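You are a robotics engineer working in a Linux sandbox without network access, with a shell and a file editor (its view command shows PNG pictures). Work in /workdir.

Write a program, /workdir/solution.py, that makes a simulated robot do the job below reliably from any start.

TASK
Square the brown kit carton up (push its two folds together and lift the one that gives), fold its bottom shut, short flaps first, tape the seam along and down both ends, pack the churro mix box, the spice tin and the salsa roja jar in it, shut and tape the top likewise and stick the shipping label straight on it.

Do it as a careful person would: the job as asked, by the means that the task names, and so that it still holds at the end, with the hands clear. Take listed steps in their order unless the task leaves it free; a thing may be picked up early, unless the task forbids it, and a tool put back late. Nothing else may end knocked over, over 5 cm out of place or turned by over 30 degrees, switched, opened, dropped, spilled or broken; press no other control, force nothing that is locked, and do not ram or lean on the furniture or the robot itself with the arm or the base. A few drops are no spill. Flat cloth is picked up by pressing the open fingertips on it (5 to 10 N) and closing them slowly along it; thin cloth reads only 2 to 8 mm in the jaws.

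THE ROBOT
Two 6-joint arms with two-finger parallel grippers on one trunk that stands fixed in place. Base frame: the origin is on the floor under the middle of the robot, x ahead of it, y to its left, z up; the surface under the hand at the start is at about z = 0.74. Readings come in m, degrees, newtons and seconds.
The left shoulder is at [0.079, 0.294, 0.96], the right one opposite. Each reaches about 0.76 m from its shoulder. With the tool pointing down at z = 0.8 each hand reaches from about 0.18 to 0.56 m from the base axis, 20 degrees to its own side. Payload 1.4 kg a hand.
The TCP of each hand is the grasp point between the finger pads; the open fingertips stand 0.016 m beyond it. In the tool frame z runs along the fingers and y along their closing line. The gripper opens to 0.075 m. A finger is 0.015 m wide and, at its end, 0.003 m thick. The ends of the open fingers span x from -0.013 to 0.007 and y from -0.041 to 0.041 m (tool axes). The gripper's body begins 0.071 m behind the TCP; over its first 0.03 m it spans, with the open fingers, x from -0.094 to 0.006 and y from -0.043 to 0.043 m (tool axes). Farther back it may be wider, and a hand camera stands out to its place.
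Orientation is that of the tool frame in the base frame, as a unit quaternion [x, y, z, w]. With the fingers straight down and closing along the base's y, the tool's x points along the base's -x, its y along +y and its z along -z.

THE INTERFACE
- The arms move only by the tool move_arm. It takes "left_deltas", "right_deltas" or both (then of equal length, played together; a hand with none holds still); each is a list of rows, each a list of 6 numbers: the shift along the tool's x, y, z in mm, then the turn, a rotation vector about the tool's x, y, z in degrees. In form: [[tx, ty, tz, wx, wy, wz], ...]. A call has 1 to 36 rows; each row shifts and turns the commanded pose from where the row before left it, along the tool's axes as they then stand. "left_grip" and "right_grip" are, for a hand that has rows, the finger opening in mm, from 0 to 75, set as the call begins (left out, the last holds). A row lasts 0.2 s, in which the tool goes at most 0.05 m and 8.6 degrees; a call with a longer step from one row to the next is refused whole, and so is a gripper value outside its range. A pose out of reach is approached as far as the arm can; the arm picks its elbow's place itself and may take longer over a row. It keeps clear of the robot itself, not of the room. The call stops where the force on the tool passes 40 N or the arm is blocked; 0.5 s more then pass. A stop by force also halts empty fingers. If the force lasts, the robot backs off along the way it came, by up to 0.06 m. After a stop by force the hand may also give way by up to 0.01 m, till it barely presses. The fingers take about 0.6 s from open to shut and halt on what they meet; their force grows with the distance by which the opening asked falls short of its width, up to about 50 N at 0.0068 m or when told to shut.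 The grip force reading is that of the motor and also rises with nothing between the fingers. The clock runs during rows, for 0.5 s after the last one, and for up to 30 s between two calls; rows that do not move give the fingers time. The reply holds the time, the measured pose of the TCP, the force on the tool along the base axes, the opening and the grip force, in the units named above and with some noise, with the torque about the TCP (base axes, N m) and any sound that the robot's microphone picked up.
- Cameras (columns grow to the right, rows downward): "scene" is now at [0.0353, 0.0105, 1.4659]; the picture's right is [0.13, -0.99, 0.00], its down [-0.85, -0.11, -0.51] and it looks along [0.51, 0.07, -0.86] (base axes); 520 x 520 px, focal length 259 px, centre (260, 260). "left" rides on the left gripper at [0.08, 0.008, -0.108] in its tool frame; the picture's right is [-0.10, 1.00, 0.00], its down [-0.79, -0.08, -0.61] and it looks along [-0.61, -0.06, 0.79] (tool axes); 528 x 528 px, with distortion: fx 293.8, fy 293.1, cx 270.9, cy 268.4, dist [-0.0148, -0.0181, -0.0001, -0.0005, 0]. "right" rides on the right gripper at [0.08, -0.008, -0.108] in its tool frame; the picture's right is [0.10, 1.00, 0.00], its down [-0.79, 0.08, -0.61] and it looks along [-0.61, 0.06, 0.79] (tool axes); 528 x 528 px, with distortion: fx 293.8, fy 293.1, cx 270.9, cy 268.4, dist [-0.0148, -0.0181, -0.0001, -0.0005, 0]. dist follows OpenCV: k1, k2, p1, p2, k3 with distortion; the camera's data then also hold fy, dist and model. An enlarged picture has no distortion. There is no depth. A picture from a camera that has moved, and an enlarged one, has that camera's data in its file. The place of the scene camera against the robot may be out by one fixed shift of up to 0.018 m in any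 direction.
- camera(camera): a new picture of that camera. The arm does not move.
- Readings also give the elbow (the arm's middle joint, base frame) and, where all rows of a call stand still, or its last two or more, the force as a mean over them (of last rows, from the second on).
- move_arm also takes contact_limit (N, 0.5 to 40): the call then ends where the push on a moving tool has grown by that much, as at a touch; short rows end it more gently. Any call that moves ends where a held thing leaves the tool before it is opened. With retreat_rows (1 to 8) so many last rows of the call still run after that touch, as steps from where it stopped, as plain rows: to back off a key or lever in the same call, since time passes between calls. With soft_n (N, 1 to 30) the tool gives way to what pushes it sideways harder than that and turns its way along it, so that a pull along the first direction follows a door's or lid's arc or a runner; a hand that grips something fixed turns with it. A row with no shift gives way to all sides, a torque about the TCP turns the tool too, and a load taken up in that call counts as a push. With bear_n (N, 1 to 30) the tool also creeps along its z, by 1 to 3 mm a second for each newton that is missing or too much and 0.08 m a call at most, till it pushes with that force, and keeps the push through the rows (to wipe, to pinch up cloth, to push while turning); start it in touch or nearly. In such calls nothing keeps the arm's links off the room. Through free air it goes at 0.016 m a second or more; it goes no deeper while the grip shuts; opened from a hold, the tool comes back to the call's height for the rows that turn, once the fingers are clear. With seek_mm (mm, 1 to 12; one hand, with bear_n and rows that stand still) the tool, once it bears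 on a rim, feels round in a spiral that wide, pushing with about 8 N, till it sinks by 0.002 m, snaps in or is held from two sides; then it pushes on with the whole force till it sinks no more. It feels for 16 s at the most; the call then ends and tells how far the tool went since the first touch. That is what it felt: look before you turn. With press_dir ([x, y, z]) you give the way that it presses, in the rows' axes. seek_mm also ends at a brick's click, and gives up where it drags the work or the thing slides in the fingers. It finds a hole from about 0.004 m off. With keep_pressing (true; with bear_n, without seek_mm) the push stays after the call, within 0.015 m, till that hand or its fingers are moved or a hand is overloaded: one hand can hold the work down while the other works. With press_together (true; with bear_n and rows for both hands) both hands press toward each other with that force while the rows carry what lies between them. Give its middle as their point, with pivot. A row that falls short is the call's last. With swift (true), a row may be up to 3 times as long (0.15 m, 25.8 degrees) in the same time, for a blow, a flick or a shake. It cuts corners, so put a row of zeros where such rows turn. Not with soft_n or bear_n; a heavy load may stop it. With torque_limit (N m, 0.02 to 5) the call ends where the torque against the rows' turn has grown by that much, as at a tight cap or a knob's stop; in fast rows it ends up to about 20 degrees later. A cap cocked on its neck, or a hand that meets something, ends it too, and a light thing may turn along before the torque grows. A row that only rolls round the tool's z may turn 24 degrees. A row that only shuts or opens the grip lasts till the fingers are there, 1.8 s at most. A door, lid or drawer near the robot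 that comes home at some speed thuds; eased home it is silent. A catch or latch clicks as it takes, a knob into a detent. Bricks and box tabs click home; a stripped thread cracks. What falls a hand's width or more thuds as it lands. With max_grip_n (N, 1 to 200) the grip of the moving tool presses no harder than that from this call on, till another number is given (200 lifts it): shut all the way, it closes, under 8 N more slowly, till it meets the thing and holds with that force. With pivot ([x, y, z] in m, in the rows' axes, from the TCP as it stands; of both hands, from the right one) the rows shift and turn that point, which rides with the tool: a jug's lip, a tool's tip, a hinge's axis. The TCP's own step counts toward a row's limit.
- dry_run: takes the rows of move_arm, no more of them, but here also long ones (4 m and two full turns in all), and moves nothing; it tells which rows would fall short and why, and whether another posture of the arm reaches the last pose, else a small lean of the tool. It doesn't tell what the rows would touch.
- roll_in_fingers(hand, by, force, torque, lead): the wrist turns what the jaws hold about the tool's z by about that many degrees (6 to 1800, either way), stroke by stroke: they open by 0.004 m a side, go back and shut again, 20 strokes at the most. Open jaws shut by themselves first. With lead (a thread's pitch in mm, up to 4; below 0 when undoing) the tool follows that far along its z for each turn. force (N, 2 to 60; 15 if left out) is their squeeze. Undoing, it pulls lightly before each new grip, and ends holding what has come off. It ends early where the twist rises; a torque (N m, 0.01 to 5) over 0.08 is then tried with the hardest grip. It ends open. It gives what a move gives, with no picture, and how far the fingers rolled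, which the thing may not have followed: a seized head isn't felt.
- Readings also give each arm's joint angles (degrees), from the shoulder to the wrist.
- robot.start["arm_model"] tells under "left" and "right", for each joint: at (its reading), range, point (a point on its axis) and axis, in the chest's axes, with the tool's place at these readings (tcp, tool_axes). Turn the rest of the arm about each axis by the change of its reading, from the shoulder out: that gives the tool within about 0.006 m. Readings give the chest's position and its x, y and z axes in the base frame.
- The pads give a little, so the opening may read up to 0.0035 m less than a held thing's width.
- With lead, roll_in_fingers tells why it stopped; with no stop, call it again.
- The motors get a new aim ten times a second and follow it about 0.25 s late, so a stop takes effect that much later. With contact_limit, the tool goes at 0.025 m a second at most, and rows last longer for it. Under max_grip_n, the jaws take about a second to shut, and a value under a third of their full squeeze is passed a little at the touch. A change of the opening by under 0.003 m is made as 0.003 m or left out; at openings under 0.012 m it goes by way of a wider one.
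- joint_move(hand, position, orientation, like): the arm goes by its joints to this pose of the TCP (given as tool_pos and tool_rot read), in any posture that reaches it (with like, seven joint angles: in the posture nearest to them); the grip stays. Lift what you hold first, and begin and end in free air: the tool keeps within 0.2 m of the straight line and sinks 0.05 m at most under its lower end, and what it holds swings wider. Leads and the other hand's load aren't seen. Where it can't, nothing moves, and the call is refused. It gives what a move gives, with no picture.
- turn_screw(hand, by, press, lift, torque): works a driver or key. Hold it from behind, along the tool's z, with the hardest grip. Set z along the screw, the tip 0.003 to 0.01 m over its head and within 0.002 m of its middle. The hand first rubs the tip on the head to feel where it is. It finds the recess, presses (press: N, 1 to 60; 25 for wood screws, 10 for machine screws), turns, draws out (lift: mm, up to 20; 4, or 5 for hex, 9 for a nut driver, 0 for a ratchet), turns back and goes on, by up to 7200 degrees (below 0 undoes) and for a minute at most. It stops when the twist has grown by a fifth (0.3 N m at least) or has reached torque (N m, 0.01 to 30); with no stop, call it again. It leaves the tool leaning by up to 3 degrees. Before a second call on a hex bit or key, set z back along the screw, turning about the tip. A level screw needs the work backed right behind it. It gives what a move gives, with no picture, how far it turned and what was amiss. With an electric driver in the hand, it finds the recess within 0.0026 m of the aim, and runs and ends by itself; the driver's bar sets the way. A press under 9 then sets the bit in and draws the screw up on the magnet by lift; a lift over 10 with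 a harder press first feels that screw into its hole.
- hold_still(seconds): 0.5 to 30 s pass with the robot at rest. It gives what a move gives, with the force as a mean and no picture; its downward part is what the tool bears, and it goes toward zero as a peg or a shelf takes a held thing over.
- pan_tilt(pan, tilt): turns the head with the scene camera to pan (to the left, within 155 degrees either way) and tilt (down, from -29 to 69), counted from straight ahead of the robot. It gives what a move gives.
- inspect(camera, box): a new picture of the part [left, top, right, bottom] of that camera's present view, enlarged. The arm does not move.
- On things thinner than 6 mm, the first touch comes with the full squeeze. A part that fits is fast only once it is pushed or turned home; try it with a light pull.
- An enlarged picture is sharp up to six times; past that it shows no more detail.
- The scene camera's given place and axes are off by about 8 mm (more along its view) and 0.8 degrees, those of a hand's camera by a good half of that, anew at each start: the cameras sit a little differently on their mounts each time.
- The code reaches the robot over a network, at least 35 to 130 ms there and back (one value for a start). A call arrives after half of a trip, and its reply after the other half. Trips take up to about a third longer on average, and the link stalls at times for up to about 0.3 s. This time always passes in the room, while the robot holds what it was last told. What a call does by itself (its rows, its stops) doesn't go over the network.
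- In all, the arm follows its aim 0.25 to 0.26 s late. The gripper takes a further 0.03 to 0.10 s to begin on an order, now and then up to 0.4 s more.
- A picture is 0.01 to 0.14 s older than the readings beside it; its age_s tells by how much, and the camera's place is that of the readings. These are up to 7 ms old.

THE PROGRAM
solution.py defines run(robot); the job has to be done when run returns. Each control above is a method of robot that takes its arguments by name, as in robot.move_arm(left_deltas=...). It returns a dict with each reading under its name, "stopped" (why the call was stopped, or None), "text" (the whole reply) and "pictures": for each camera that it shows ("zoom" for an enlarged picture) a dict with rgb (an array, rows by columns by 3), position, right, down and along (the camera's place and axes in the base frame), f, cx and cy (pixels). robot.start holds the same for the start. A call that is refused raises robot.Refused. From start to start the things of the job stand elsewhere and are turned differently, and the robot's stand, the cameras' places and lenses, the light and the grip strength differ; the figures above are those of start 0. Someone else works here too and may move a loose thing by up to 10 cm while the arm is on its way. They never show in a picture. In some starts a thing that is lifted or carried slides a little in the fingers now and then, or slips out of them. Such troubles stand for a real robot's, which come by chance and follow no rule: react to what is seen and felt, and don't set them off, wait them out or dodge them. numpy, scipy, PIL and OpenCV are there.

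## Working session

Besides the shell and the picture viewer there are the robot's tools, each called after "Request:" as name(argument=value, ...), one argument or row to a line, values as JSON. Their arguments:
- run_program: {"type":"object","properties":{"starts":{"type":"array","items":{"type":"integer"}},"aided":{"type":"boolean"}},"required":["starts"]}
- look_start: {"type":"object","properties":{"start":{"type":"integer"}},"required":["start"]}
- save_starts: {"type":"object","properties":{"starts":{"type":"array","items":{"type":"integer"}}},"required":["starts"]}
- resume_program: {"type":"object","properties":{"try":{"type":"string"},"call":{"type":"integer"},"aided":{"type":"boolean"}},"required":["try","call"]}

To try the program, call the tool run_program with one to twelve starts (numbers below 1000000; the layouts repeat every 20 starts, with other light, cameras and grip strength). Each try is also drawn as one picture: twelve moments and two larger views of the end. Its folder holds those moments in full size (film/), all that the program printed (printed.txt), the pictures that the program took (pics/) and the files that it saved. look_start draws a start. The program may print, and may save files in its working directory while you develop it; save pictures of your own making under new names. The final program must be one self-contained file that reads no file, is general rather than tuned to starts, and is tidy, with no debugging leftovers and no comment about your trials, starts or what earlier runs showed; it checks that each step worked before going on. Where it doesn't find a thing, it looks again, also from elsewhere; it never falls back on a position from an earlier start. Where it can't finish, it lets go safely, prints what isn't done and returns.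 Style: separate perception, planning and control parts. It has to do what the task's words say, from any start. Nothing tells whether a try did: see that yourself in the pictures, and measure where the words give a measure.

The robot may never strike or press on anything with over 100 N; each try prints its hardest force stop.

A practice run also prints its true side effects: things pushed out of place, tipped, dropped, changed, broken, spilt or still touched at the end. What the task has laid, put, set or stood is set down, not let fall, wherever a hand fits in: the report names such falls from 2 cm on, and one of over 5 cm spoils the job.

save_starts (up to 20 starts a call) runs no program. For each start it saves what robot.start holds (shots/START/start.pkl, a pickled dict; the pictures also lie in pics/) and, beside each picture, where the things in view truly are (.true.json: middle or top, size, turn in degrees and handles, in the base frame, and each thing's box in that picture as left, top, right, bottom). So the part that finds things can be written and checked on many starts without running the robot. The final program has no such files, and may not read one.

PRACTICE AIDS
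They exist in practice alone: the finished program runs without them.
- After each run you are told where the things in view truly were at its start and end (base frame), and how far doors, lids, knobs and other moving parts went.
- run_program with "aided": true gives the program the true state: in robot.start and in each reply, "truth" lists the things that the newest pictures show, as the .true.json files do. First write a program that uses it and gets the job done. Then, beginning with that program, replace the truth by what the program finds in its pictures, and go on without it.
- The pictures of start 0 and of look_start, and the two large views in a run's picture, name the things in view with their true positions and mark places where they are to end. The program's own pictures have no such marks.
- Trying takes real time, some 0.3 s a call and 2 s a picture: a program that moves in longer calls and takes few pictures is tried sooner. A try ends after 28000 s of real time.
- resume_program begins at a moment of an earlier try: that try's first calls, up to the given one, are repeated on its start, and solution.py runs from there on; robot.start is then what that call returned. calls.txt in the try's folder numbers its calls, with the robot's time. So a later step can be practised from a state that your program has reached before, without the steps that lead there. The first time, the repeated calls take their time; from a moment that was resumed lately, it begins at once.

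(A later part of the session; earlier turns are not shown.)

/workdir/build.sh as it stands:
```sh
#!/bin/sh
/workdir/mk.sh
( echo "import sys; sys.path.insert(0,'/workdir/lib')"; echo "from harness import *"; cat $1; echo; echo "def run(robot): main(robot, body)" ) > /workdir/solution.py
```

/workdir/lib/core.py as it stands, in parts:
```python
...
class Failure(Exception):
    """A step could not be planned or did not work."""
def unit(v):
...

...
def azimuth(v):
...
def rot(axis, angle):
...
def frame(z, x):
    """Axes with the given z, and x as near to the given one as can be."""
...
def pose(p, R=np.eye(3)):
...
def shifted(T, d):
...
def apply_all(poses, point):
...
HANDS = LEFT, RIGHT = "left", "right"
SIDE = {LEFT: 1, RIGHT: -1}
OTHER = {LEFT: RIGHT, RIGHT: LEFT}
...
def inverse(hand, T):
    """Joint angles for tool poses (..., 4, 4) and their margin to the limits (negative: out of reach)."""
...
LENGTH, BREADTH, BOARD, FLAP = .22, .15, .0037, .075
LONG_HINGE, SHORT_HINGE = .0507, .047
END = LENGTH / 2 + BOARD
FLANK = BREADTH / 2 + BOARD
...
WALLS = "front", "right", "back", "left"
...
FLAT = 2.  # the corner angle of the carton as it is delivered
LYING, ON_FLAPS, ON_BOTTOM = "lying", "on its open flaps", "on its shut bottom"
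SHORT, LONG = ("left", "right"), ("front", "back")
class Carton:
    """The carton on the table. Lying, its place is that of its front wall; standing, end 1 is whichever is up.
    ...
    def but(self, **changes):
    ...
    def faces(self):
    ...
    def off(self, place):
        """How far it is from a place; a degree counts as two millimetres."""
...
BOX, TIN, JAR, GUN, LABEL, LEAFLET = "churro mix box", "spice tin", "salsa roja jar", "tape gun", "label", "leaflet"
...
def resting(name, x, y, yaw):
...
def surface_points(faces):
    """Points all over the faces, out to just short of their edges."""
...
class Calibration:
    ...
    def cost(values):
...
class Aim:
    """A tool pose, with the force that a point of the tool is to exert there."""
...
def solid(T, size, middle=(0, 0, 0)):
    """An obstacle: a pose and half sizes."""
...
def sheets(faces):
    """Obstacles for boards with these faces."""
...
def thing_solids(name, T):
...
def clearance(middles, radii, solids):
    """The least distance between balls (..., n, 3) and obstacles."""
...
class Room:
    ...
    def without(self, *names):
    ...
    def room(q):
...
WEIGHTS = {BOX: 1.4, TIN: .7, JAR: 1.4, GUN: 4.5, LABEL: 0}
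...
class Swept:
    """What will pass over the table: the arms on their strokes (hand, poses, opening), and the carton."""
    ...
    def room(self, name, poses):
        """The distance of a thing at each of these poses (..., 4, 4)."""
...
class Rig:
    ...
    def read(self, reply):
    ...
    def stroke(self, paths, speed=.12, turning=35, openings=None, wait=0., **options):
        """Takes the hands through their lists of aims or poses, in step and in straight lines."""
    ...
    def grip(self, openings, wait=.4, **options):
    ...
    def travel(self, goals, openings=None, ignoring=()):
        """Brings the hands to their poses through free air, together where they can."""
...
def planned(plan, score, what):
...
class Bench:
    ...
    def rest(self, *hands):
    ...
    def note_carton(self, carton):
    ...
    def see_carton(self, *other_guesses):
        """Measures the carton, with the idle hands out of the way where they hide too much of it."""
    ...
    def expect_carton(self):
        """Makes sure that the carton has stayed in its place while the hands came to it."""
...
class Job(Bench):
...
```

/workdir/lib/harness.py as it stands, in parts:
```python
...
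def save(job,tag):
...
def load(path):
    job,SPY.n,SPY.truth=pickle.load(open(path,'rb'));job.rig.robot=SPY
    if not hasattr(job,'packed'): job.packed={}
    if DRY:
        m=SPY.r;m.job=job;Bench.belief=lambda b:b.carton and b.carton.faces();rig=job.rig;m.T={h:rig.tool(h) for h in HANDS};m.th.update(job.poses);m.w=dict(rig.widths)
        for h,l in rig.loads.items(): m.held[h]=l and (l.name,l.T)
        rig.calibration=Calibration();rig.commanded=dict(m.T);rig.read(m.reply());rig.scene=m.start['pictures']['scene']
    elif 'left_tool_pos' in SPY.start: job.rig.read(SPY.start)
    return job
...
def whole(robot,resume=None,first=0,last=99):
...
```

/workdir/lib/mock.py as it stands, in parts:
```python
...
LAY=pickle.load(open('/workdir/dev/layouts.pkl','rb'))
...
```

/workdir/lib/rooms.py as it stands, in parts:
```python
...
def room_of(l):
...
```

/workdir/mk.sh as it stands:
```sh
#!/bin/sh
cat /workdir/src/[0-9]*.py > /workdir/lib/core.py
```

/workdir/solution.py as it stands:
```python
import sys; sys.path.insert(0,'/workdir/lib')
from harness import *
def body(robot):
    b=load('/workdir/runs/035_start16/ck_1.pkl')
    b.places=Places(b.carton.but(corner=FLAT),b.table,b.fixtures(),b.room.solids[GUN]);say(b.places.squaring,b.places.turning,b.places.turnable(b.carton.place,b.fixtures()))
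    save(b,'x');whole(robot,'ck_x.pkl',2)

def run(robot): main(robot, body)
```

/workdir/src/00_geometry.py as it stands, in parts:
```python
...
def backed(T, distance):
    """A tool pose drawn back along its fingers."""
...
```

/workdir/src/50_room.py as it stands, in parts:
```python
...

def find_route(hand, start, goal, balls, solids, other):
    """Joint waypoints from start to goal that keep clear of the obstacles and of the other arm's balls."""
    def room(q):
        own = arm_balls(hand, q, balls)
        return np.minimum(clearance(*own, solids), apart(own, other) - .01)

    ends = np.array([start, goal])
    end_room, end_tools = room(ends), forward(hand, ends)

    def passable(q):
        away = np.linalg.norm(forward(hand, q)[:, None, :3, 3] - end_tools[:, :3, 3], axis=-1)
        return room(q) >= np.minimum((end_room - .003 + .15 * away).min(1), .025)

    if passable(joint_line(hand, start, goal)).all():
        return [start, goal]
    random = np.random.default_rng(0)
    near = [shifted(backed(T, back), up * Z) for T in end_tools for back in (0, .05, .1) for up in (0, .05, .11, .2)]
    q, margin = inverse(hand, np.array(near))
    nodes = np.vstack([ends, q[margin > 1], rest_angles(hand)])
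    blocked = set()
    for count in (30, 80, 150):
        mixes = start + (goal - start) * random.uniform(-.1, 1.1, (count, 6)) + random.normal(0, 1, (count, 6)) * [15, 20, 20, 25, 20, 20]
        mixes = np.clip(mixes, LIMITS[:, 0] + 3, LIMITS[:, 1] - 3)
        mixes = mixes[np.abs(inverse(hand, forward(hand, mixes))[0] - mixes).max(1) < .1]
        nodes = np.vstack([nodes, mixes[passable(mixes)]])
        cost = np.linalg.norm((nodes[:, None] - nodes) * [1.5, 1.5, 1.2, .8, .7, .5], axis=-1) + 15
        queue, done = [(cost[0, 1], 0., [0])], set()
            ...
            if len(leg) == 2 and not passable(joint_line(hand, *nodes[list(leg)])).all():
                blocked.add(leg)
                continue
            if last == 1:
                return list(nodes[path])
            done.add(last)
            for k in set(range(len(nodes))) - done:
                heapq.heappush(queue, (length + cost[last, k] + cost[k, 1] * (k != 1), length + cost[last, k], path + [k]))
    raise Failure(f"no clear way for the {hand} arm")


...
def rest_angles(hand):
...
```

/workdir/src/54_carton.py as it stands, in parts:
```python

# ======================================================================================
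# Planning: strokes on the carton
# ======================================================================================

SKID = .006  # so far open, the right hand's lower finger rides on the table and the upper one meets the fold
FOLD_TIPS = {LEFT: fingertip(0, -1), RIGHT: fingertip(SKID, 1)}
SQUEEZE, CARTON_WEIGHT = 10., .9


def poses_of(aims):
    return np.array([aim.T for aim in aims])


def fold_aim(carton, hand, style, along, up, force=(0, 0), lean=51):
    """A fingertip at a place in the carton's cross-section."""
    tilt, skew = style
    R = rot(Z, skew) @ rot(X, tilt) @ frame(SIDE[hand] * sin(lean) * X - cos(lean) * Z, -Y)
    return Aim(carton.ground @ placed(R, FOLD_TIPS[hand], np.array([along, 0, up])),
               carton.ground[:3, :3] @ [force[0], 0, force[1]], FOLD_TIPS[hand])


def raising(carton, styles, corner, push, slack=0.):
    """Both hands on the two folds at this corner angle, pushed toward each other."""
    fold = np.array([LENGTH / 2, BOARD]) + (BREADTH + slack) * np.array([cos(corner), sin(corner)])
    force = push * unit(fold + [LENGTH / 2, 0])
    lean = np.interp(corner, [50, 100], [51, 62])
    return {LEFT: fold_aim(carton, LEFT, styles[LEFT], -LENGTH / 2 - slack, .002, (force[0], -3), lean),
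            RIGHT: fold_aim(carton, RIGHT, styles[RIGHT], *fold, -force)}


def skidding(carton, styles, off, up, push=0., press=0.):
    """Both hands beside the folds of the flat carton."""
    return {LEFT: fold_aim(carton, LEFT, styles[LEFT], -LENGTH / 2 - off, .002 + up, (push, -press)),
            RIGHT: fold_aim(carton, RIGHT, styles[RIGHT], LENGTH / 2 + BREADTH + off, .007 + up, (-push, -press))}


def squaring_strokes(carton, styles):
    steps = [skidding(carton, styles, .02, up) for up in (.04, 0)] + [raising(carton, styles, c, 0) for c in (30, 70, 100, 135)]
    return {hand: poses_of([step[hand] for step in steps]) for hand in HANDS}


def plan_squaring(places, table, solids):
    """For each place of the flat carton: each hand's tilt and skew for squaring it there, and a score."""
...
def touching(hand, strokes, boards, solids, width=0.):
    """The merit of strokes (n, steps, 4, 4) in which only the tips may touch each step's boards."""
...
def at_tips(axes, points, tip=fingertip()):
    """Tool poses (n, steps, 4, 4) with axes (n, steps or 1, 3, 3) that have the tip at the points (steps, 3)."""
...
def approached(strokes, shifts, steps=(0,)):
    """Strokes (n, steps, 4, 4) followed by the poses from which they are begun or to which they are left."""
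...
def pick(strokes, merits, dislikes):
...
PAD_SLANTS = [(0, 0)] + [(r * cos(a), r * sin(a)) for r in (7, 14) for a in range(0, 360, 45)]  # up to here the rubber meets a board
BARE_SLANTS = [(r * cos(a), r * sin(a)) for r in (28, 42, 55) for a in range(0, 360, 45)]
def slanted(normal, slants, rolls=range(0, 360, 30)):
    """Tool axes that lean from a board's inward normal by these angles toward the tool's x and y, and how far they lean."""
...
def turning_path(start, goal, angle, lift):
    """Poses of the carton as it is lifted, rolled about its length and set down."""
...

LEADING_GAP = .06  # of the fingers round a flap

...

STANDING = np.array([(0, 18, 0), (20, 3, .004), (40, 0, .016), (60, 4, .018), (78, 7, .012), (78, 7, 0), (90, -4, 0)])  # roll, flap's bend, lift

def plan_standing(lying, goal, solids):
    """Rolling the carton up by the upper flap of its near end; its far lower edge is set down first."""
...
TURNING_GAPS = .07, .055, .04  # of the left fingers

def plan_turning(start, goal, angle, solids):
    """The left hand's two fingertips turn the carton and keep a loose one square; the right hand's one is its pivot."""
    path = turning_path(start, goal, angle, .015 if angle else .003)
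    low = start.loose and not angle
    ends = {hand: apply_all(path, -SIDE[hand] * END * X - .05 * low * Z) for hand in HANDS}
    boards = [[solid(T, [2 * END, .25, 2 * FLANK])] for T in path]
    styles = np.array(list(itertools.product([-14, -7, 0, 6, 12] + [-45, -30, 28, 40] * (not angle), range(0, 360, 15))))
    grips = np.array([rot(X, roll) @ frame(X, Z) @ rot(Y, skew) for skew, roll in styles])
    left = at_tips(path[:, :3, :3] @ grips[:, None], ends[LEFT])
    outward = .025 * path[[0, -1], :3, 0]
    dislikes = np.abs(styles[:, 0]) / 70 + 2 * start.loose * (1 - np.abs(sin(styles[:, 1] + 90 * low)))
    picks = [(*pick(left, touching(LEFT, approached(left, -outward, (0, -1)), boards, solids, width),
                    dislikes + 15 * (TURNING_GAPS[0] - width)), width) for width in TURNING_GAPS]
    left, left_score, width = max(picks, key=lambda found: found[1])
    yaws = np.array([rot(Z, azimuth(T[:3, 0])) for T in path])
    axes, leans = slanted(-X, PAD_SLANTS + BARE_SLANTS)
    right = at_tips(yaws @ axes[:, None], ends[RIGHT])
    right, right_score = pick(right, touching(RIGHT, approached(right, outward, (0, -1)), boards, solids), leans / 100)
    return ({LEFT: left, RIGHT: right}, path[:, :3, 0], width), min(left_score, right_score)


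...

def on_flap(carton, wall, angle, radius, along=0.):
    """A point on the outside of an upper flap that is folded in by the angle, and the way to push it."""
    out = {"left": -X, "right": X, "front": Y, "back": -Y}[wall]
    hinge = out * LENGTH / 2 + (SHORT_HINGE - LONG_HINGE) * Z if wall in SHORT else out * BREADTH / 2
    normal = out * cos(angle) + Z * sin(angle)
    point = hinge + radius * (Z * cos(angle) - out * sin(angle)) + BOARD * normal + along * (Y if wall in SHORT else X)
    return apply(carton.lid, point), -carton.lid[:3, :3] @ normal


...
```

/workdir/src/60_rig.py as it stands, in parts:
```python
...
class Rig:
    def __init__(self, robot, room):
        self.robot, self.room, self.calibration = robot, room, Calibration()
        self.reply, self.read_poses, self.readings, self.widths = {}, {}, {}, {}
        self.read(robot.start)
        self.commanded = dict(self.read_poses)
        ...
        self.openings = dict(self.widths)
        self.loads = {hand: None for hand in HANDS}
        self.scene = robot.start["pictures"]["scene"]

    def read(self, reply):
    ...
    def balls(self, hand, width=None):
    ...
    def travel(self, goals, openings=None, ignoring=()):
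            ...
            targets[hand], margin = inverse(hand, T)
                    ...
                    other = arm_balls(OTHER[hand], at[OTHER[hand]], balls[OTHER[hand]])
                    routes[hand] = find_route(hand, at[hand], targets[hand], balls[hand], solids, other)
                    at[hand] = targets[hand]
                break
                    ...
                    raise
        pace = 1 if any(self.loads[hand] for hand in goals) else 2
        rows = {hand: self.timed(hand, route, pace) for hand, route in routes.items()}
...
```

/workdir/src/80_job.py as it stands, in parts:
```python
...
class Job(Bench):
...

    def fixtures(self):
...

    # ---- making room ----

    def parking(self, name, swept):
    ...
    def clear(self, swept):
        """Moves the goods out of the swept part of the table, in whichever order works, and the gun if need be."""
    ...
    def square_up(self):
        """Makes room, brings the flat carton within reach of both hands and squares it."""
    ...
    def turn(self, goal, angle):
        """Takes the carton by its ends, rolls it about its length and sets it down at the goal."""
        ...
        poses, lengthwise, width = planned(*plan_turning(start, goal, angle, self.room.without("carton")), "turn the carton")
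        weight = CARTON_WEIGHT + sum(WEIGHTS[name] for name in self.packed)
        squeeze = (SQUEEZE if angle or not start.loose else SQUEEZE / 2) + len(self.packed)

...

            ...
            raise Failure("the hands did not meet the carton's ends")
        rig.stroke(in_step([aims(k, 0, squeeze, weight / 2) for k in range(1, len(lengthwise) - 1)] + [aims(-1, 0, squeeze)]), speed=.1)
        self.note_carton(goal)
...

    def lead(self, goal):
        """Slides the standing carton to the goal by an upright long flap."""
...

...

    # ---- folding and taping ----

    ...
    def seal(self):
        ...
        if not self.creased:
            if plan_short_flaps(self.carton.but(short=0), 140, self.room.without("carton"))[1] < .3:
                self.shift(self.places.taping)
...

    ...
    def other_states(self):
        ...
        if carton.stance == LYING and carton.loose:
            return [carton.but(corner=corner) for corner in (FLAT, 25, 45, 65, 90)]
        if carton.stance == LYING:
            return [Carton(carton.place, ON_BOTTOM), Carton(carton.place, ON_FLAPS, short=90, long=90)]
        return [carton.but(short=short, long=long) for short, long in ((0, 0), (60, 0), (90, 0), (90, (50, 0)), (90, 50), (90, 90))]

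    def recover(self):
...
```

```bash
cd /workdir; python - <<'E'
p='src/54_carton.py';s=open(p).read()
a=s.index("LEADING_GAP = ");b=s.index("STANDING = np.array")
new='''LEADING_GAP = .07  # of the fingers round a flap


def plan_flap_grip(carton, end, wall, path, bends, solids):
    """A hand that holds a flap, bent out by these angles along the carton's path: its poses, then those to come from and to leave to."""
    side = rot(Y, 180 - 90 * WALLS.index(wall))
    crease = side @ ([0, end * LONG_HINGE, (BREADTH + BOARD) / 2] if wall in LONG else [0, end * SHORT_HINGE, (LENGTH + BOARD) / 2])
    flaps = path @ np.array([pose(crease, side @ rot(X, end * bend)) for bend in bends])
    styles = np.array(list(itertools.product((0, -.03, .03), range(-60, 61, 10), (-1, 1))))
    grips = np.array([pose([along, end * .036, 0], rot(Z, lean) @ frame(-end * Y, sign * X)) for along, lean, sign in styles])
    strokes = approached(flaps @ grips[:, None], .065 * end * path[[0, -1], :3, 1], (0, -1))
    others = sheets(np.delete(carton.faces(), 4 + 2 * WALLS.index(wall) + (end > 0), 0))
    plans = []
    for hand in HANDS:
        merits = touching(hand, strokes, [others], solids, LEADING_GAP)
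        poses, score = pick(strokes, merits, np.abs(styles) @ [6, .003, 0] + .1 * (hand == RIGHT) + .3 * (wall in SHORT))
        plans.append(((hand, poses), score))
    return max(plans, key=lambda plan: plan[1])


def plan_leading(start, goal, solids):
    """Sliding the carton by one of the flaps that stand out."""
    path = turning_path(start, goal, 0, .002)
    ends = [-1] * (start.stance == LYING and not start.base) + [1] * bool(start.long.max() < 20)
    walls = ("back", *SHORT) if start.stance == LYING else LONG
    return max((plan_flap_grip(start, end, wall, path, np.zeros(len(path)), solids) for end in ends for wall in walls),
               key=lambda plan: plan[1], default=(None, -9))


'''
s=s[:a]+new+s[b:]
a=s.index("def plan_turning(start");b=s.index("def on_flap(")
new='''def plan_turning(start, goal, angle, solids):
    """For a carton with a shut end: the left hand's two fingertips turn it, the right hand's one is its pivot."""
    path = turning_path(start, goal, angle, .015 if angle else .003)
    ends = {hand: apply_all(path, -SIDE[hand] * END * X) for hand in HANDS}
    boards = [[solid(T, [2 * END, .25, 2 * FLANK])] for T in path]
    styles = np.array(list(itertools.product([-14, -7, 0, 6, 12] + [-45, -30, 28, 40] * (not angle), range(0, 360, 15))))
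    grips = np.array([rot(X, roll) @ frame(X, Z) @ rot(Y, skew) for skew, roll in styles])
    left = at_tips(path[:, :3, :3] @ grips[:, None], ends[LEFT])
    outward = .025 * path[[0, -1], :3, 0]
    picks = [(*pick(left, touching(LEFT, approached(left, -outward, (0, -1)), boards, solids, width),
                    np.abs(styles[:, 0]) / 70 + 15 * (TURNING_GAPS[0] - width)), width) for width in TURNING_GAPS]
    left, left_score, width = max(picks, key=lambda found: found[1])
    yaws = np.array([rot(Z, azimuth(T[:3, 0])) for T in path])
    axes, leans = slanted(-X, PAD_SLANTS + BARE_SLANTS)
    right = at_tips(yaws @ axes[:, None], ends[RIGHT])
    right, right_score = pick(right, touching(RIGHT, approached(right, outward, (0, -1)), boards, solids), leans / 100)
    return ({LEFT: left, RIGHT: right}, path[:, :3, 0], width), min(left_score, right_score)


'''
s=s[:a]+new+s[b:];open(p,'w').write(s)

open('src/58_places.py','w').write('''

# ======================================================================================
# Planning: where on the table each part of the job is done
# ======================================================================================

DRIFT = np.array([0, .01, -4])  # of the carton's place as it is squared


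def plan_with(plan, *arguments, solids, gun):
    """A plan that keeps off the gun if it can."""
    result, score = plan(*arguments, solids + gun)
    return result if score > .1 else plan(*arguments, solids)[0]


def standing_sweep(lying, goal, solids, gun):
    hand, poses = plan_with(plan_standing, lying, goal, solids=solids, gun=gun)
    return Swept([(hand, poses, LEADING_GAP)], [lying, goal, lying.but(place=goal.place)])


def laying_sweep(start, lying, solids, gun):
    poses, lengthwise, width = plan_with(plan_turning, start, lying, -90, solids=solids, gun=gun)
    return Swept([(hand, [shifted(T, -SIDE[hand] * off * along) for T, along in zip(poses[hand], lengthwise) for off in (0, .03)],
                   width * (hand == LEFT)) for hand in HANDS], [start, lying])


class Places:
    """The carton's places for each part of the job, and what is swept over before and after the bottom is taped."""

    def __init__(self, flat, table, solids, gun):
        front, self.flat = table[0], flat.place
        self.taping = np.array([max(.425, front + .105), -.165, -82])
        self.labelling = [self.taping, self.taping + [0, -.035, 17], self.taping + [0, -.06, 0], self.taping + [0, .08, 0]]
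        packings = [(x, y, -88) for y in (-.035, -.06) for x in (.4, .38, .36) for x in [max(x, front + .1)]]
        self.packing = np.array(max(packings, key=lambda place: min(
            clearance(surface_points(Carton(place, ON_BOTTOM).faces()), 0, solids[1:]), .055)))

        def turning_over(place):
            lying = Carton(place, short=90, long=90)
            scores = plan_turning(lying.but(stance=ON_FLAPS), lying, -90, solids)[1], self.upright(lying, solids)[1]
            return min(*scores, .4) - 3 * lying.off(self.taping)

        shifts = [(0, 0, 0), (0, 0, -8), (0, .03, -4), (0, -.035, -8), (-.03, -.035, -10), (-.03, -.065, -14), (0, -.07, -12)]
        self.turning = max((np.maximum(self.taping + shift, [front + .1, -1, -180]) for shift in shifts), key=turning_over)

        def ranked(places, obstacles, cost):
            plans = [(score - 1.5 * flat.off(place) - .1 * (flat.off(place) > 0) - cost(place), np.array(place), styles, score)
                     for place, (styles, score) in zip(places, plan_squaring(places, table, obstacles))]
            return sorted(plans, key=lambda plan: -plan[0])

        def unwieldy(place):
            return -np.mean([np.clip(self.upright(Carton(place + shift), solids)[1], -1, .5) for shift in (DRIFT, [-.015, 0, 4])])

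        grid = itertools.product(np.arange(.37, .51, .03), np.arange(-.17, .02, .03), (-102, -95, -88))
        best = ranked([flat.place, *grid], solids, lambda place: 5 * max(.43 - place[0], 0))[:12]
        costs = {tuple(plan[1]): unwieldy(plan[1]) for plan in best}
        plans = ranked(list(costs), solids, lambda place: costs[place] + .4) + ranked(list(costs), solids + gun, costs.get)
        rank, self.squaring, styles, self.squaring_score = max(plans, key=lambda plan: plan[0])
        if rank < -3:
            raise Failure("there is no place to square the carton")
        self.early = Swept([(hand, poses, 0) for hand, poses in squaring_strokes(flat.but(place=self.squaring), styles).items()],
                           [flat.but(place=place) for place in np.linspace(flat.place, self.squaring, 5)])
        lying = Carton(self.squaring + DRIFT)
        self.early += standing_sweep(lying, self.upright(lying, solids)[0], solids, gun) + Swept(cartons=[Carton(self.taping, ON_FLAPS)])
        self.late = self.turning_over_sweep(solids, [])

    def upright(self, lying, solids):
        """Where best to stand the lying carton on its far end, and the score for that."""
        wanted, stance = (self.taping, ON_FLAPS) if lying.loose else (self.packing, ON_BOTTOM)
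        plans = []
        for place in (wanted, (self.taping + self.packing) / 2 + [0, 0, 5]):
            goal = Carton(place, stance)
            plans.append((goal, plan_standing(lying, goal, solids)[1] - 3 * goal.off(wanted)))
            if plans[0][1] > .5:
                break
        return max(plans, key=lambda plan: plan[1])

    def turning_over_sweep(self, solids, gun):
        lying = Carton(self.turning, short=90, long=90)
        return (laying_sweep(lying.but(stance=ON_FLAPS), lying, solids, gun) + standing_sweep(lying, self.upright(lying, solids)[0], solids, gun)
                + Swept(cartons=[Carton(self.packing, ON_BOTTOM)]))
''')

p='src/80_job.py';s=open(p).read()
s=s.replace("squeeze = (SQUEEZE if angle or not start.loose else SQUEEZE / 2) + len(self.packed)","squeeze = SQUEEZE + len(self.packed)")
a=s.index("    def lead(self, goal");b=s.index("    # ---- folding and taping")
new='''    def lead(self, goal, plan, force):
        """Takes the carton by a flap and leads it to the goal, with a force for its weight or friction."""
        rig, start = self.rig, self.carton
        hand, (*poses, entry, exit) = planned(*plan, "take the carton by a flap")
        self.rest(OTHER[hand])
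        rig.travel({hand: entry}, {hand: LEADING_GAP})
        self.expect_carton()
        rig.stroke({hand: poses[:1]})
        rig.grip({hand: 0}, max_grip_n=200)
        rig.stroke({hand: [*(Aim(T, force) for T in poses[1:-1]), poses[-1]]}, speed=.1)
        self.note_carton(goal)
        rig.grip({hand: LEADING_GAP})
        rig.stroke({hand: [exit]}, speed=.2)
        if not self.see_carton(*[start.but(place=goal.place)] * (start.stance != goal.stance)) or self.carton.stance != goal.stance:
            raise Failure("the carton did not follow the hand")

    def shift(self, place, within=.02):
        """Slides the carton to a place, by a flap or else between both hands."""
        for tries in range(3):
            if self.carton.off(place) > within + .008 * tries:
                goal = self.carton.but(place=place)
                plan = plan_leading(self.carton, goal, self.room.without("carton"))
                if plan[1] > -9 or self.carton.loose:
                    self.lead(goal, plan, self.weight() / 2 * unit(goal.T[:3, 3] - self.carton.T[:3, 3]))
                else:
                    self.turn(goal, 0)

    def roll_up(self, handy):
        """Stands the lying carton on its far end, after sliding it to the handy place if need be."""
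        solids = self.room.without("carton")
        if self.places.upright(self.carton, solids)[1] < 0:
            self.shift(handy, .012)
        goal = self.places.upright(self.carton, solids)[0]
        self.lead(goal, plan_standing(self.carton, goal, solids), self.weight() * Z)

    def stand_up(self):
        """Stands the squared carton bottom up."""
        if self.carton.stance == LYING:
            self.square_up()
            self.roll_up(self.places.squaring + DRIFT)

    def turn_over(self):
        """Stands the carton on its taped bottom, in two quarter turns."""
        lying = Carton(self.places.turning, short=90, long=90)
        if self.carton.stance == ON_FLAPS:
            self.clear(self.places.turning_over_sweep(self.fixtures(), self.room.solids[GUN]))
            if plan_turning(self.carton, lying, -90, self.room.without("carton"))[1] < .1:
                self.shift(lying.place, .012)
            self.turn(lying, -90)
        if self.carton.stance == LYING:
            self.roll_up(lying.place)

'''
s=s[:a]+new+s[b:]
s=s.replace('''        weight = CARTON_WEIGHT + sum(WEIGHTS[name] for name in self.packed)
''','').replace("squeeze, weight / 2)","squeeze, self.weight() / 2)")
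s=s.replace('''    # ---- making room ----
''','''    def weight(self):
        return CARTON_WEIGHT + sum(WEIGHTS[name] for name in self.packed)

    # ---- making room ----
''')
s=s.replace('''140, self.room.without("carton"))[1] < .3:''','''140, self.room.without("carton"))[1] < -.5:''')
s=s.replace('''            return [carton.but(corner=corner) for corner in (FLAT, 25, 45, 65, 90)]
''','''            return [carton.but(corner=corner) for corner in (FLAT, 25, 45, 65, 90)] + [Carton(carton.place, ON_FLAPS)]
''')
s=s.replace('''        return [carton.but(short=short, long=long) for short, long in ((0, 0), (60, 0), (90, 0), (90, (50, 0)), (90, 50), (90, 90))]
''','''        states = [carton.but(short=short, long=long) for short, long in ((0, 0), (60, 0), (90, 0), (90, (50, 0)), (90, 50), (90, 90))]
        if carton.loose:
            return states + [Carton(carton.place, corner=corner) for corner in (60, 90) if carton.short.max() < 20]
        return states + [Carton(carton.place, short=90, long=90)] * (not self.packed)
''')
open(p,'w').write(s)
E
./mk.sh; cat > dev/m2.py <<'E'
import sys;sys.path.insert(0,'/workdir/lib')
from rooms import *
import time
for k in range(12):
    l=LAY[k];S=room_of(l).without();t=time.time();P=Places(Carton(l['carton'],corner=FLAT),l['table'],S,thing_solids(GUN,resting(GUN,*l['things'][GUN])));t=time.time()-t
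    g,s=P.upright(Carton(P.squaring+DRIFT),S);L=Carton(P.turning,short=90,long=90);g2,s2=P.upright(L,S)
    print(k,P.squaring,'%.1f'%P.squaring_score,g.place,'%.1f'%s,P.turning,'%.1f'%plan_turning(L.but(stance=ON_FLAPS),L,-90,S)[1],g2.place,'%.1f %.1fs'%(s2,t))
E
python dev/m2.py
```

```text
0 [   0.4    -0.14 -102.  ] 1.9 [  0.41  -0.1  -80.  ] 0.6 [  0.42  -0.17 -90.  ] 0.7 [  0.4   -0.04 -88.  ] 0.8 1.9s
1 [  0.43  -0.08 -95.  ] 1.9 [  0.41  -0.1  -80.  ] 0.3 [  0.42  -0.17 -90.  ] 0.7 [  0.4   -0.04 -88.  ] 0.8 1.9s
2 [  0.43  -0.14 -95.  ] 1.8 [  0.43  -0.1  -80.  ] 0.5 [  0.43  -0.17 -90.  ] 0.7 [  0.43  -0.04 -88.  ] 0.8 1.8s
3 [  0.37  -0.17 -95.  ] 1.8 [  0.42  -0.17 -82.  ] 0.3 [  0.4   -0.23 -96.  ] 0.5 [  0.36  -0.06 -88.  ] 0.3 1.8s
4 [   0.4    -0.14 -102.  ] 1.9 [  0.41  -0.1  -80.  ] 0.6 [  0.42  -0.17 -90.  ] 0.7 [  0.4   -0.04 -88.  ] 0.8 1.9s
5 [   0.49   -0.14 -102.  ] 1.8 [  0.47  -0.1  -80.  ] 0.4 [  0.48  -0.17 -82.  ] 0.6 [  0.47  -0.04 -88.  ] 0.8 1.6s
6 [  0.51  -0.17 -98.  ] 1.7 [  0.46  -0.1  -80.  ] 0.6 [  0.47  -0.17 -82.  ] 0.6 [  0.46  -0.04 -88.  ] 0.8 1.7s
7 [  0.43  -0.08 -95.  ] 1.9 [  0.41  -0.1  -80.  ] 0.3 [  0.42  -0.17 -90.  ] 0.7 [  0.4   -0.04 -88.  ] 0.8 1.9s
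8 [   0.4    -0.14 -102.  ] 1.8 [  0.41  -0.1  -80.  ] 0.6 [  0.42  -0.17 -90.  ] 0.7 [  0.4   -0.04 -88.  ] 0.8 1.7s
9 [   0.43   -0.17 -102.  ] 1.8 [  0.42  -0.17 -82.  ] 0.6 [  0.42  -0.17 -90.  ] 0.7 [  0.4   -0.04 -88.  ] 0.8 1.8s
10 [   0.37   -0.17 -102.  ] 1.8 [  0.39  -0.1  -80.  ] 0.6 [  0.42  -0.17 -90.  ] 0.4 [  0.36  -0.04 -88.  ] 0.8 1.9s
11 [   0.46   -0.08 -102.  ] 1.9 [  0.42  -0.1  -80.  ] 0.4 [  0.42  -0.17 -90.  ] 0.7 [  0.41  -0.04 -88.  ] 0.8 1.8s
```

```bash
cd /workdir; python - <<'E'
p='src/58_places.py';s=open(p).read()
s=s.replace('''        wanted, stance = (self.taping, ON_FLAPS) if lying.loose else (self.packing, ON_BOTTOM)
        plans = []
        for place in (wanted, (self.taping + self.packing) / 2 + [0, 0, 5]):
            goal = Carton(place, stance)
            plans.append((goal, plan_standing(lying, goal, solids)[1] - 3 * goal.off(wanted)))
            if plans[0][1] > .5:
                break
        return max(plans, key=lambda plan: plan[1])
''','''        places = [self.packing, (self.taping + self.packing) / 2 + [0, 0, 5], self.taping]
        plans = []
        for place in places[::-1] if lying.loose else places:
            goal = Carton(place, ON_FLAPS if lying.loose else ON_BOTTOM)
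            plans.append((goal, plan_standing(lying, goal, solids)[1] - .1 * len(plans)))
            if plans[-1][1] > .55:
                break
        return max(plans, key=lambda plan: plan[1])
''')
open(p,'w').write(s)
E
./mk.sh; cat > dev/y4.py <<'E'
def body(robot):
    b=load('/workdir/runs/035_start16/ck_1.pkl')
    b.places=Places(b.carton.but(corner=FLAT),b.table,b.fixtures(),b.room.solids[GUN]);say(b.places.squaring,b.places.turning,b.places.upright(b.carton,b.fixtures())[1])
    save(b,'x');Job.attempt=lambda s,f,*a:f(*a);whole(robot,'ck_x.pkl',2,8)
E
./build.sh dev/y4.py
```

```text
(no output)
```

Request:
resume_program(
  try="035_start16",
  call=53,
  aided=true,
)

```text
start 16: the program ran to its end; ended at 106 s after 11 calls; force stops 0; side effects: none; picture: runs/041_start16/film.png
truly, at the start (base frame, m): brown kit carton middle [0.528, -0.083, 0.742], turned -94.0 degrees; churro mix box middle [0.439, 0.095, 0.759], turned 136.0 degrees; brown kit carton inside top [0.483, -0.08, 0.818], turned -94.0 degrees; spice tin middle [0.568, 0.252, 0.756], turned -12.0 degrees; salsa roja jar middle [0.424, 0.303, 0.76], turned 141.0 degrees; shipping label middle [0.665, 0.175, 0.815], turned -90.0 degrees; brown kit carton front bottom flap middle [0.439, -0.077, 0.742], turned to 0.0 degrees (shut 90.0, open 0.0); brown kit carton left bottom flap middle [0.445, -0.042, 0.748], turned to 0.0 degrees (shut 90.0, open 0.0); brown kit carton back bottom flap middle [0.429, -0.226, 0.751], turned to 0.0 degrees (shut 90.0, open 0.0); brown kit carton left wall middle [0.53, -0.048, 0.748], turned to 2.0 degrees (shut 90.0, open 0.0); brown kit carton back wall middle [0.518, -0.232, 0.751], turned to 178.0 degrees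 (shut 90.0, open 0.0); brown kit carton left top flap middle [0.615, -0.053, 0.748], turned to 0.0 degrees (shut 90.0, open 0.0); brown kit carton front top flap middle [0.616, -0.089, 0.742], turned to 0.0 degrees (shut 90.0, open 0.0); brown kit carton back top flap middle [0.606, -0.238, 0.751], turned to 0.0 degrees (shut 90.0, open 0.0); folded teal t-shirt middle [0.576, 0.738, 0.791], turned -90.0 degrees
truly, at the end (base frame, m): brown kit carton middle [0.462, -0.048, 0.742], turned -100.0 degrees; churro mix box middle [0.505, 0.385, 0.759], turned 150.0 degrees; spice tin middle [0.568, 0.252, 0.756], turned -12.0 degrees; salsa roja jar middle [0.424, 0.303, 0.76], turned 141.0 degrees; shipping label middle [0.665, 0.175, 0.815], turned -90.0 degrees; brown kit carton left bottom flap middle [0.397, 0.076, 0.819], turned to -0.0 degrees (shut 90.0, open 0.0); brown kit carton front bottom flap middle [0.375, -0.033, 0.742], turned to 0.1 degrees (shut 90.0, open 0.0); brown kit carton left wall middle [0.481, 0.062, 0.819], turned to 89.2 degrees (shut 90.0, open 0.0); brown kit carton back bottom flap middle [0.374, -0.035, 0.895], turned to 0.0 degrees (shut 90.0, open 0.0); brown kit carton back wall middle [0.462, -0.049, 0.895], turned to 90.8 degrees (shut 90.0, open 0.0); brown kit carton right bottom flap middle [0.36, -0.145, 0.818], turned to 0.0 degrees (shut 90.0, open 0.0); brown kit carton left top flap middle [0.564, 0.047, 0.819], turned to 1.2 degrees (shut 90.0, open 0.0); brown kit carton right wall middle [0.443, -0.159, 0.819], turned to 89.2 degrees (shut 90.0, open 0.0); brown kit carton front top flap middle [0.55, -0.062, 0.742], turned to 0.1 degrees (shut 90.0, open 0.0); brown kit carton back top flap middle [0.55, -0.064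, 0.895], turned to 0.0 degrees (shut 90.0, open 0.0); brown kit carton right top flap middle [0.527, -0.173, 0.818], turned to 0.0 degrees (shut 90.0, open 0.0)
truly, parts that move: brown kit carton front bottom flap turns from 90 (shut) to 0 (open) degrees: 0 at the start, 0 to 0.1 on the way, 0.1 at the end; brown kit carton left bottom flap turns from 90 (shut) to 0 (open) degrees: 0 at the start, 0 to 0 on the way, -0 at the end; brown kit carton back bottom flap turns from 90 (shut) to 0 (open) degrees: 0 at the start, 0 to 0 on the way, 0 at the end; brown kit carton left wall turns from 90 (shut) to 0 (open) degrees: 2 at the start, 2 to 90.3 on the way, 89.2 at the end; brown kit carton back wall turns from 90 (shut) to 0 (open) degrees: 178 at the start, 89.7 to 178 on the way, 90.8 at the end; brown kit carton left top flap turns from 90 (shut) to 0 (open) degrees: 0 at the start, 0 to 1.2 on the way, 1.2 at the end; brown kit carton front top flap turns from 90 (shut) to 0 (open) degrees: 0 at the start, 0 to 0.1 on the way, 0.1 at the end; brown kit carton back top flap turns from 90 (shut) to 0 (open) degrees: 0 at the start, 0 to 0 on the way, 0 at the end
```

```bash
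cd /workdir; cut -c1-150 runs/041_start16/log.txt | head -8; head -16 runs/041_start16/trace.txt | cut -c1-190
```

```text
[53 87s] [  0.46  -0.05 -95.  ] [  0.46   -0.165 -82.   ] -0.3386497161181312
[56 98s]  see lead/expect_carton 0.72 lying [443 -29 -97] c89 [0 0 0 0] err [-4 7 0] c89 [0 0 0 -0]
[64 105s]  see shift/lead 0.70 lying [457 -43 -99] c90 [0 0 0 0] err [-5 5 1] c89 [0 0 0 -0]
Traceback (most recent call last):
  File "/workdir/lib/core.py", line 2008, in rest
    self.rig.travel(goals)
    ~~~~~~~~~~~~~~~^^^^^^^
  File "/workdir/lib/core.py", line 1885, in travel
54 91s lead/rest/travel L lag[1 -0 -1] F[-2 1 -0] w0 | [447 -36 742] -97 0 c89 [0 0 0 -0]  
55 98s shift/lead/travel R lag[2 -3 -6] F[-2 0 -0] w70 | [447 -36 742] -97 0 c89 [0 0 0 -0]  
59 100s shift/lead/stroke R lag[2 -0 -1] F[1 -0 1] w70 | [447 -36 742] -97 0 c89 [0 0 0 -0]  
60 101s shift/lead/grip R lag[-0 0 0] F[1 -0 0] w2 | [447 -37 742] -97 0 c90 [0 0 0 -0]  
61 103s shift/lead/stroke R lag[0 -1 1] F[-0 -0 -0] w2 | [462 -48 742] -100 0 c90 [0 0 0 -0]  
62 104s shift/lead/grip R lag[0 -1 -0] F[0 -0 1] w70 | [462 -48 742] -100 0 c89 [0 0 0 -0]  
63 105s shift/lead/stroke R lag[0 -0 -4] F[2 0 0] w70 | [462 -48 742] -100 0 c89 [0 0 0 -0]  
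```

View /workdir/runs/041_start16/film.png

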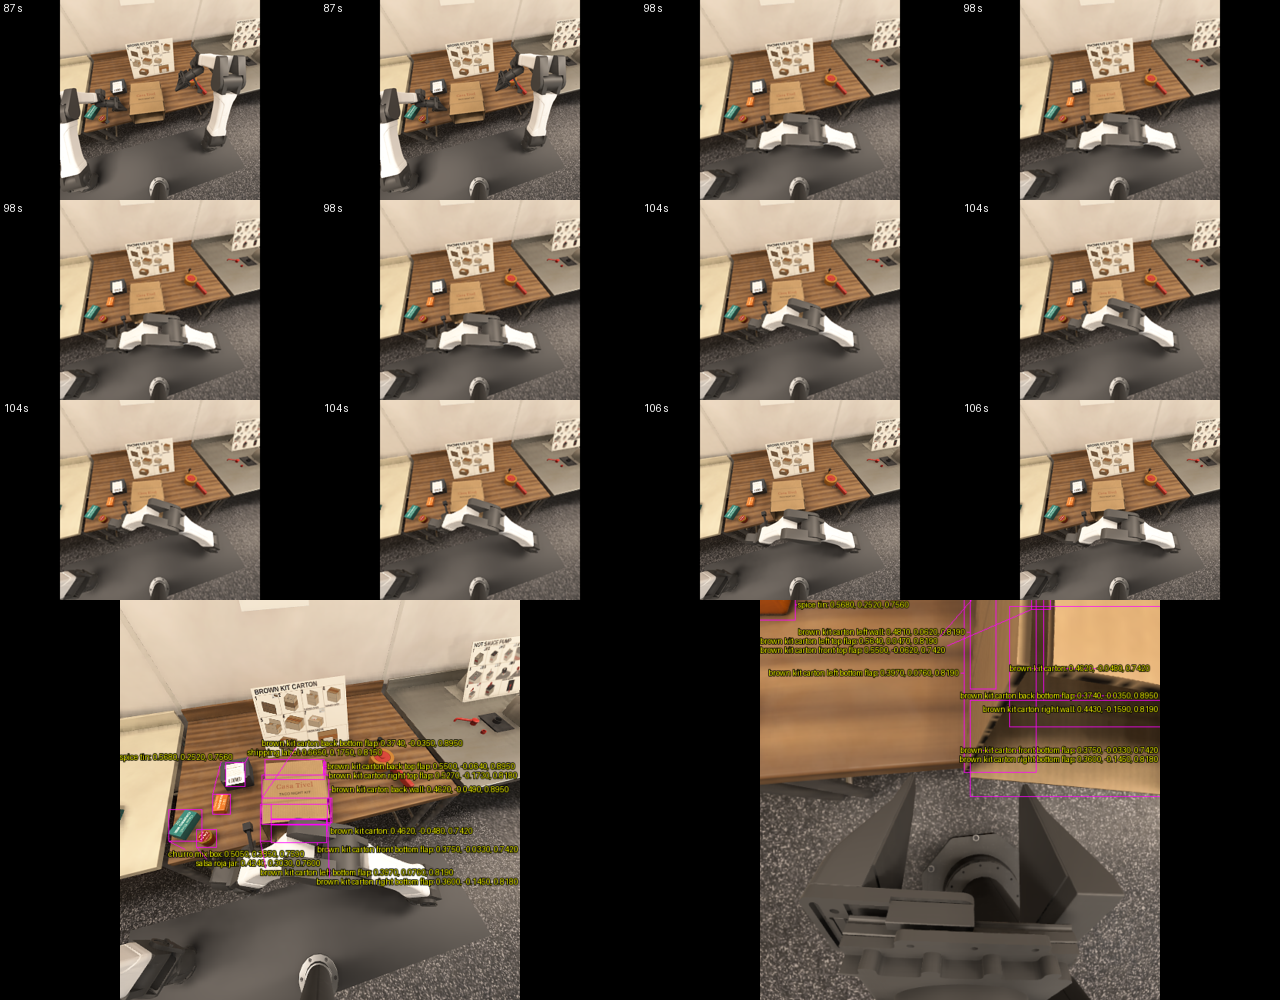

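```bash
cd /workdir; python - <<'E'
p='src/54_carton.py';s=open(p).read()
s=s.replace('''        poses, score = pick(strokes, merits, np.abs(styles) @ [6, .003, 0] + .1 * (hand == RIGHT) + .3 * (wall in SHORT))
''','''        crossing = np.maximum(-SIDE[hand] * backed(strokes[:, 0], .2)[:, 1, 3], 0)
        poses, score = pick(strokes, merits, np.abs(styles) @ [6, .003, 0] + 4 * crossing + .3 * (wall in SHORT))
''')
open(p,'w').write(s)
p='src/58_places.py';s=open(p).read()
s=s.replace('''        places = [self.packing, (self.taping + self.packing) / 2 + [0, 0, 5], self.taping]
        plans = []
        for place in places[::-1] if lying.loose else places:
            goal = Carton(place, ON_FLAPS if lying.loose else ON_BOTTOM)
            plans.append((goal, plan_standing(lying, goal, solids)[1] - .1 * len(plans)))
''','''        others = [(self.packing[0], y, yaw) for y, yaw in ((-.1, -80), (-.04, -78), (-.1, -70), (-.16, -75), (-.05, -68))]
        plans = []
        for place in [self.taping if lying.loose else self.packing, *others]:
            goal = Carton(place, ON_FLAPS if lying.loose else ON_BOTTOM)
            plans.append((goal, plan_standing(lying, goal, solids)[1] - .15 * bool(plans)))
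''')
open(p,'w').write(s)
p='src/50_room.py';s=open(p).read()
s=s.replace('''def find_route(hand, start, goal, balls, solids, other):
    """Joint waypoints from start to goal that keep clear of the obstacles and of the other arm's balls."""''','''def find_route(hand, start, goal, balls, solids, other, known=(), ample=.025):
    """Joint waypoints from start to goal that keep clear of the obstacles and of the other arm's balls; known ones are tried too."""''')
s=s.replace(".min(1), .025)",".min(1), ample)").replace("q[margin > 1], rest_angles(hand)])","q[margin > 1], rest_angles(hand), *known])")
s=s.replace('''    raise Failure(f"no clear way for the {hand} arm")''','''    if ample > .02:
        return find_route(hand, start, goal, balls, solids, other, known, .012)
    raise Failure(f"no clear way for the {hand} arm")''')
open(p,'w').write(s)
p='src/60_rig.py';s=open(p).read()
s=s.replace("balls[hand], solids, other)\n","balls[hand], solids, other, self.routes[hand])\n")
s=s.replace('''        pace = 1 if any(self.loads''','''        self.routes.update(routes)
        pace = 1 if any(self.loads''')
s=s.replace('''        self.loads = {hand: None for hand in HANDS}
''','''        self.loads = {hand: None for hand in HANDS}
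        self.routes = {hand: [] for hand in HANDS}
''')
open(p,'w').write(s)
p='lib/harness.py';s=open(p).read()
s=s.replace("    if not hasattr(job,'packed'): job.packed={}\n","    if not hasattr(job.rig,'routes'): job.rig.routes={h:[] for h in HANDS}\n")
open(p,'w').write(s)
E
sed -n 88,96p src/00_geometry.py; ./mk.sh; python dev/m2.py; cat > dev/m3.py <<'E'
import sys;sys.path.insert(0,'/workdir/lib')
from rooms import *
import pickle
b=pickle.load(open('runs/041_start16/ck_x.pkl','rb'))[0];S=b.room.without('carton');print(b.table,b.places.packing,b.carton.place)
g,s=b.places.upright(b.carton,S);print(g.place,s,b.places.upright(b.carton,b.fixtures())[1]);(h,P),s=plan_standing(b.carton,g,S);print(h);q,m=inverse(h,P);print(np.c_[q,m].round())
E
python dev/m3.py
```

```text
def shifted(T, d):
    return pose(T[:3, 3] + d, T[:3, :3])


def backed(T, distance):
    """A tool pose drawn back along its fingers."""
    return shifted(T, -distance * T[:3, 2])


(np.float64(0.3550000000000002), np.float64(0.4500000000000013), np.float64(-0.7499999999999998)) [  0.46  -0.04 -88.  ] [  0.44  -0.03 -96.74]Traceback (most recent call last):
  File "/workdir/dev/m2.py", line 5, in <module>
    l=LAY[k];S=room_of(l).without();t=time.time();P=Places(Carton(l['carton'],corner=FLAT),l['table'],S,thing_solids(GUN,resting(GUN,*l['things'][GUN])));t=time.time()-t
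                                                    ~~~~~~^^^^^^^^^^^^^^^^^^^^^^^^^^^^^^^^^^^^^^^^^^^^^^^^^^^^^^^^^^^^^^^^^^^^^^^^^^^^^^^^^^^^^^^^^^^^^^^
  File "/workdir/lib/core.py", line 1694, in __init__
    self.turning = max((np.maximum(self.taping + shift, [front + .1, -1, -180]) for shift in shifts), key=turning_over)
                   ~~~^^^^^^^^^^^^^^^^^^^^^^^^^^^^^^^^^^^^^^^^^^^^^^^^^^^^^^^^^^^^^^^^^^^^^^^^^^^^^^^^^^^^^^^^^^^^^^^^^
  File "/workdir/lib/core.py", line 1690, in turning_over
    scores = plan_turning(lying.but(stance=ON_FLAPS), lying, -90, solids)[1], self.upright(lying, solids)[1]
                                                                              ~~~~~~~~~~~~^^^^^^^^^^^^^^^
  File "/workdir/lib/core.py", line 1723, in upright
    plans.append((goal, plan_standing(lying, goal, solids)[1] - .15 * bool(plans)))
                        ~~~~~~~~~~~~~^^^^^^^^^^^^^^^^^^^^^
  File "/workdir/lib/core.py", line 1387, in plan_standing
    return plan_flap_grip(lying, -1, "back", np.array(path), STANDING[:, 1], solids)
  File "/workdir/lib/core.py", line 1359, in plan_flap_grip
    crossing = np.maximum(-SIDE[hand] * backed(strokes[:, 0], .2)[:, 1, 3], 0)
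                                        ~~~~~~^^^^^^^^^^^^^^^^^^^
  File "/workdir/lib/core.py", line 94, in backed
    return shifted(T, -distance * T[:3, 2])
  File "/workdir/lib/core.py", line 89, in shifted
    return pose(T[:3, 3] + d, T[:3, :3])
  File "/workdir/lib/core.py", line 72, in pose
    T[:3, :3], T[:3, 3] = R, p
    ~^^^^^^^^
ValueError: could not broadcast input array from shape (3,3,4) into shape (3,3)
Traceback (most recent call last):
  File "/workdir/dev/m3.py", line 5, in <module>
    g,s=b.places.upright(b.carton,S);print(g.place,s,b.places.upright(b.carton,b.fixtures())[1]);(h,P),s=plan_standing(b.carton,g,S);print(h);q,m=inverse(h,P);print(np.c_[q,m].round())
        ~~~~~~~~~~~~~~~~^^^^^^^^^^^^
  File "/workdir/lib/core.py", line 1723, in upright
    plans.append((goal, plan_standing(lying, goal, solids)[1] - .15 * bool(plans)))
                        ~~~~~~~~~~~~~^^^^^^^^^^^^^^^^^^^^^
  File "/workdir/lib/core.py", line 1387, in plan_standing
    return plan_flap_grip(lying, -1, "back", np.array(path), STANDING[:, 1], solids)
  File "/workdir/lib/core.py", line 1359, in plan_flap_grip
    crossing = np.maximum(-SIDE[hand] * backed(strokes[:, 0], .2)[:, 1, 3], 0)
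                                        ~~~~~~^^^^^^^^^^^^^^^^^^^
  File "/workdir/lib/core.py", line 94, in backed
    return shifted(T, -distance * T[:3, 2])
  File "/workdir/lib/core.py", line 89, in shifted
    return pose(T[:3, 3] + d, T[:3, :3])
  File "/workdir/lib/core.py", line 72, in pose
    T[:3, :3], T[:3, 3] = R, p
    ~^^^^^^^^
ValueError: could not broadcast input array from shape (3,3,4) into shape (3,3)
```

```bash
cd /workdir; sed -i 's/backed(strokes\[:, 0\], .2)\[:, 1, 3\]/apply_all(strokes[:, 0], -.2 * Z)[:, 1]/' src/54_carton.py; ./mk.sh; python dev/m2.py 2>&1 | tail -12; python dev/m3.py 2>&1 | tail -12
```

```text
0 [   0.4    -0.14 -102.  ] 1.9 [  0.4  -0.1 -80. ] 0.6 [  0.42  -0.17 -90.  ] 0.7 [  0.4   -0.04 -88.  ] 0.8 2.2s
1 [  0.43  -0.08 -95.  ] 1.9 [  0.4   -0.04 -78.  ] 0.7 [  0.42  -0.17 -90.  ] 0.7 [  0.4   -0.04 -88.  ] 0.8 2.2s
2 [   0.43   -0.08 -102.  ] 1.9 [  0.43  -0.05 -68.  ] 0.7 [  0.43  -0.17 -90.  ] 0.7 [  0.43  -0.04 -88.  ] 0.8 2.4s
3 [  0.37  -0.17 -95.  ] 1.8 [  0.42  -0.17 -82.  ] 0.3 [  0.42  -0.17 -82.  ] 0.4 [  0.36  -0.16 -75.  ] 0.4 3.3s
4 [   0.4    -0.14 -102.  ] 1.9 [  0.4  -0.1 -80. ] 0.6 [  0.42  -0.17 -90.  ] 0.7 [  0.4   -0.04 -88.  ] 0.8 2.6s
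5 [   0.49   -0.11 -102.  ] 1.9 [  0.47  -0.04 -78.  ] 0.6 [  0.48  -0.17 -82.  ] 0.6 [  0.47  -0.04 -88.  ] 0.7 2.4s
6 [  0.51  -0.17 -98.  ] 1.7 [  0.46  -0.1  -80.  ] 0.7 [  0.47  -0.17 -82.  ] 0.6 [  0.46  -0.04 -88.  ] 0.7 2.2s
7 [   0.43    0.01 -102.  ] 1.9 [  0.4   -0.04 -78.  ] 0.4 [  0.42  -0.17 -90.  ] 0.7 [  0.4   -0.04 -88.  ] 0.8 2.6s
8 [   0.4    -0.11 -102.  ] 1.9 [  0.4   -0.04 -78.  ] 0.7 [  0.42  -0.17 -90.  ] 0.7 [  0.4   -0.04 -88.  ] 0.8 2.6s
9 [   0.43   -0.08 -102.  ] 1.9 [  0.4   -0.04 -78.  ] 0.7 [  0.42  -0.17 -90.  ] 0.7 [  0.4   -0.04 -88.  ] 0.8 2.1s
10 [   0.37   -0.17 -102.  ] 1.8 [  0.36  -0.1  -80.  ] 0.6 [  0.42  -0.17 -82.  ] 0.6 [  0.36  -0.16 -75.  ] 0.4 2.9s
11 [   0.46   -0.08 -102.  ] 1.9 [  0.41  -0.04 -78.  ] 0.7 [  0.42  -0.17 -90.  ] 0.7 [  0.41  -0.04 -88.  ] 0.8 2.0s
(np.float64(0.3550000000000002), np.float64(0.4500000000000013), np.float64(-0.7499999999999998)) [  0.46  -0.04 -88.  ] [  0.44  -0.03 -96.74]
[  0.46  -0.04 -78.  ] 0.13631376372504958 0.13631376372504958
left
[[ 49.  22. 153. -74.  81. -78.  14.]
 [ 52.   9. 142. -46.  88. -73.  33.]
 [ 48.   6. 118. -10.  84. -60.  57.]
 [ 39.  18.  90.  19.  72. -46.  65.]
 [ 31.  32.  70.  36.  59. -37.  45.]
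 [ 31.  32.  73.  33.  59. -37.  47.]
 [ 28.  42.  64.  35.  56. -40.  38.]
 [ 61.  18. 163. -80.  92. -76.   8.]
 [ 28.  44.  45.  52.  56. -40.  19.]]
```

```bash
cd /workdir; sed -i 's/lambda place: 5 \* max(.43 - place\[0\], 0))\[:12\]/lambda place: 5 * max(.43 - place[0], 0) + 5 * max(place[1] + .08, 0))[:12]/' src/58_places.py; ./mk.sh; ./build.sh dev/y4.py
```

```text
(no output)
```

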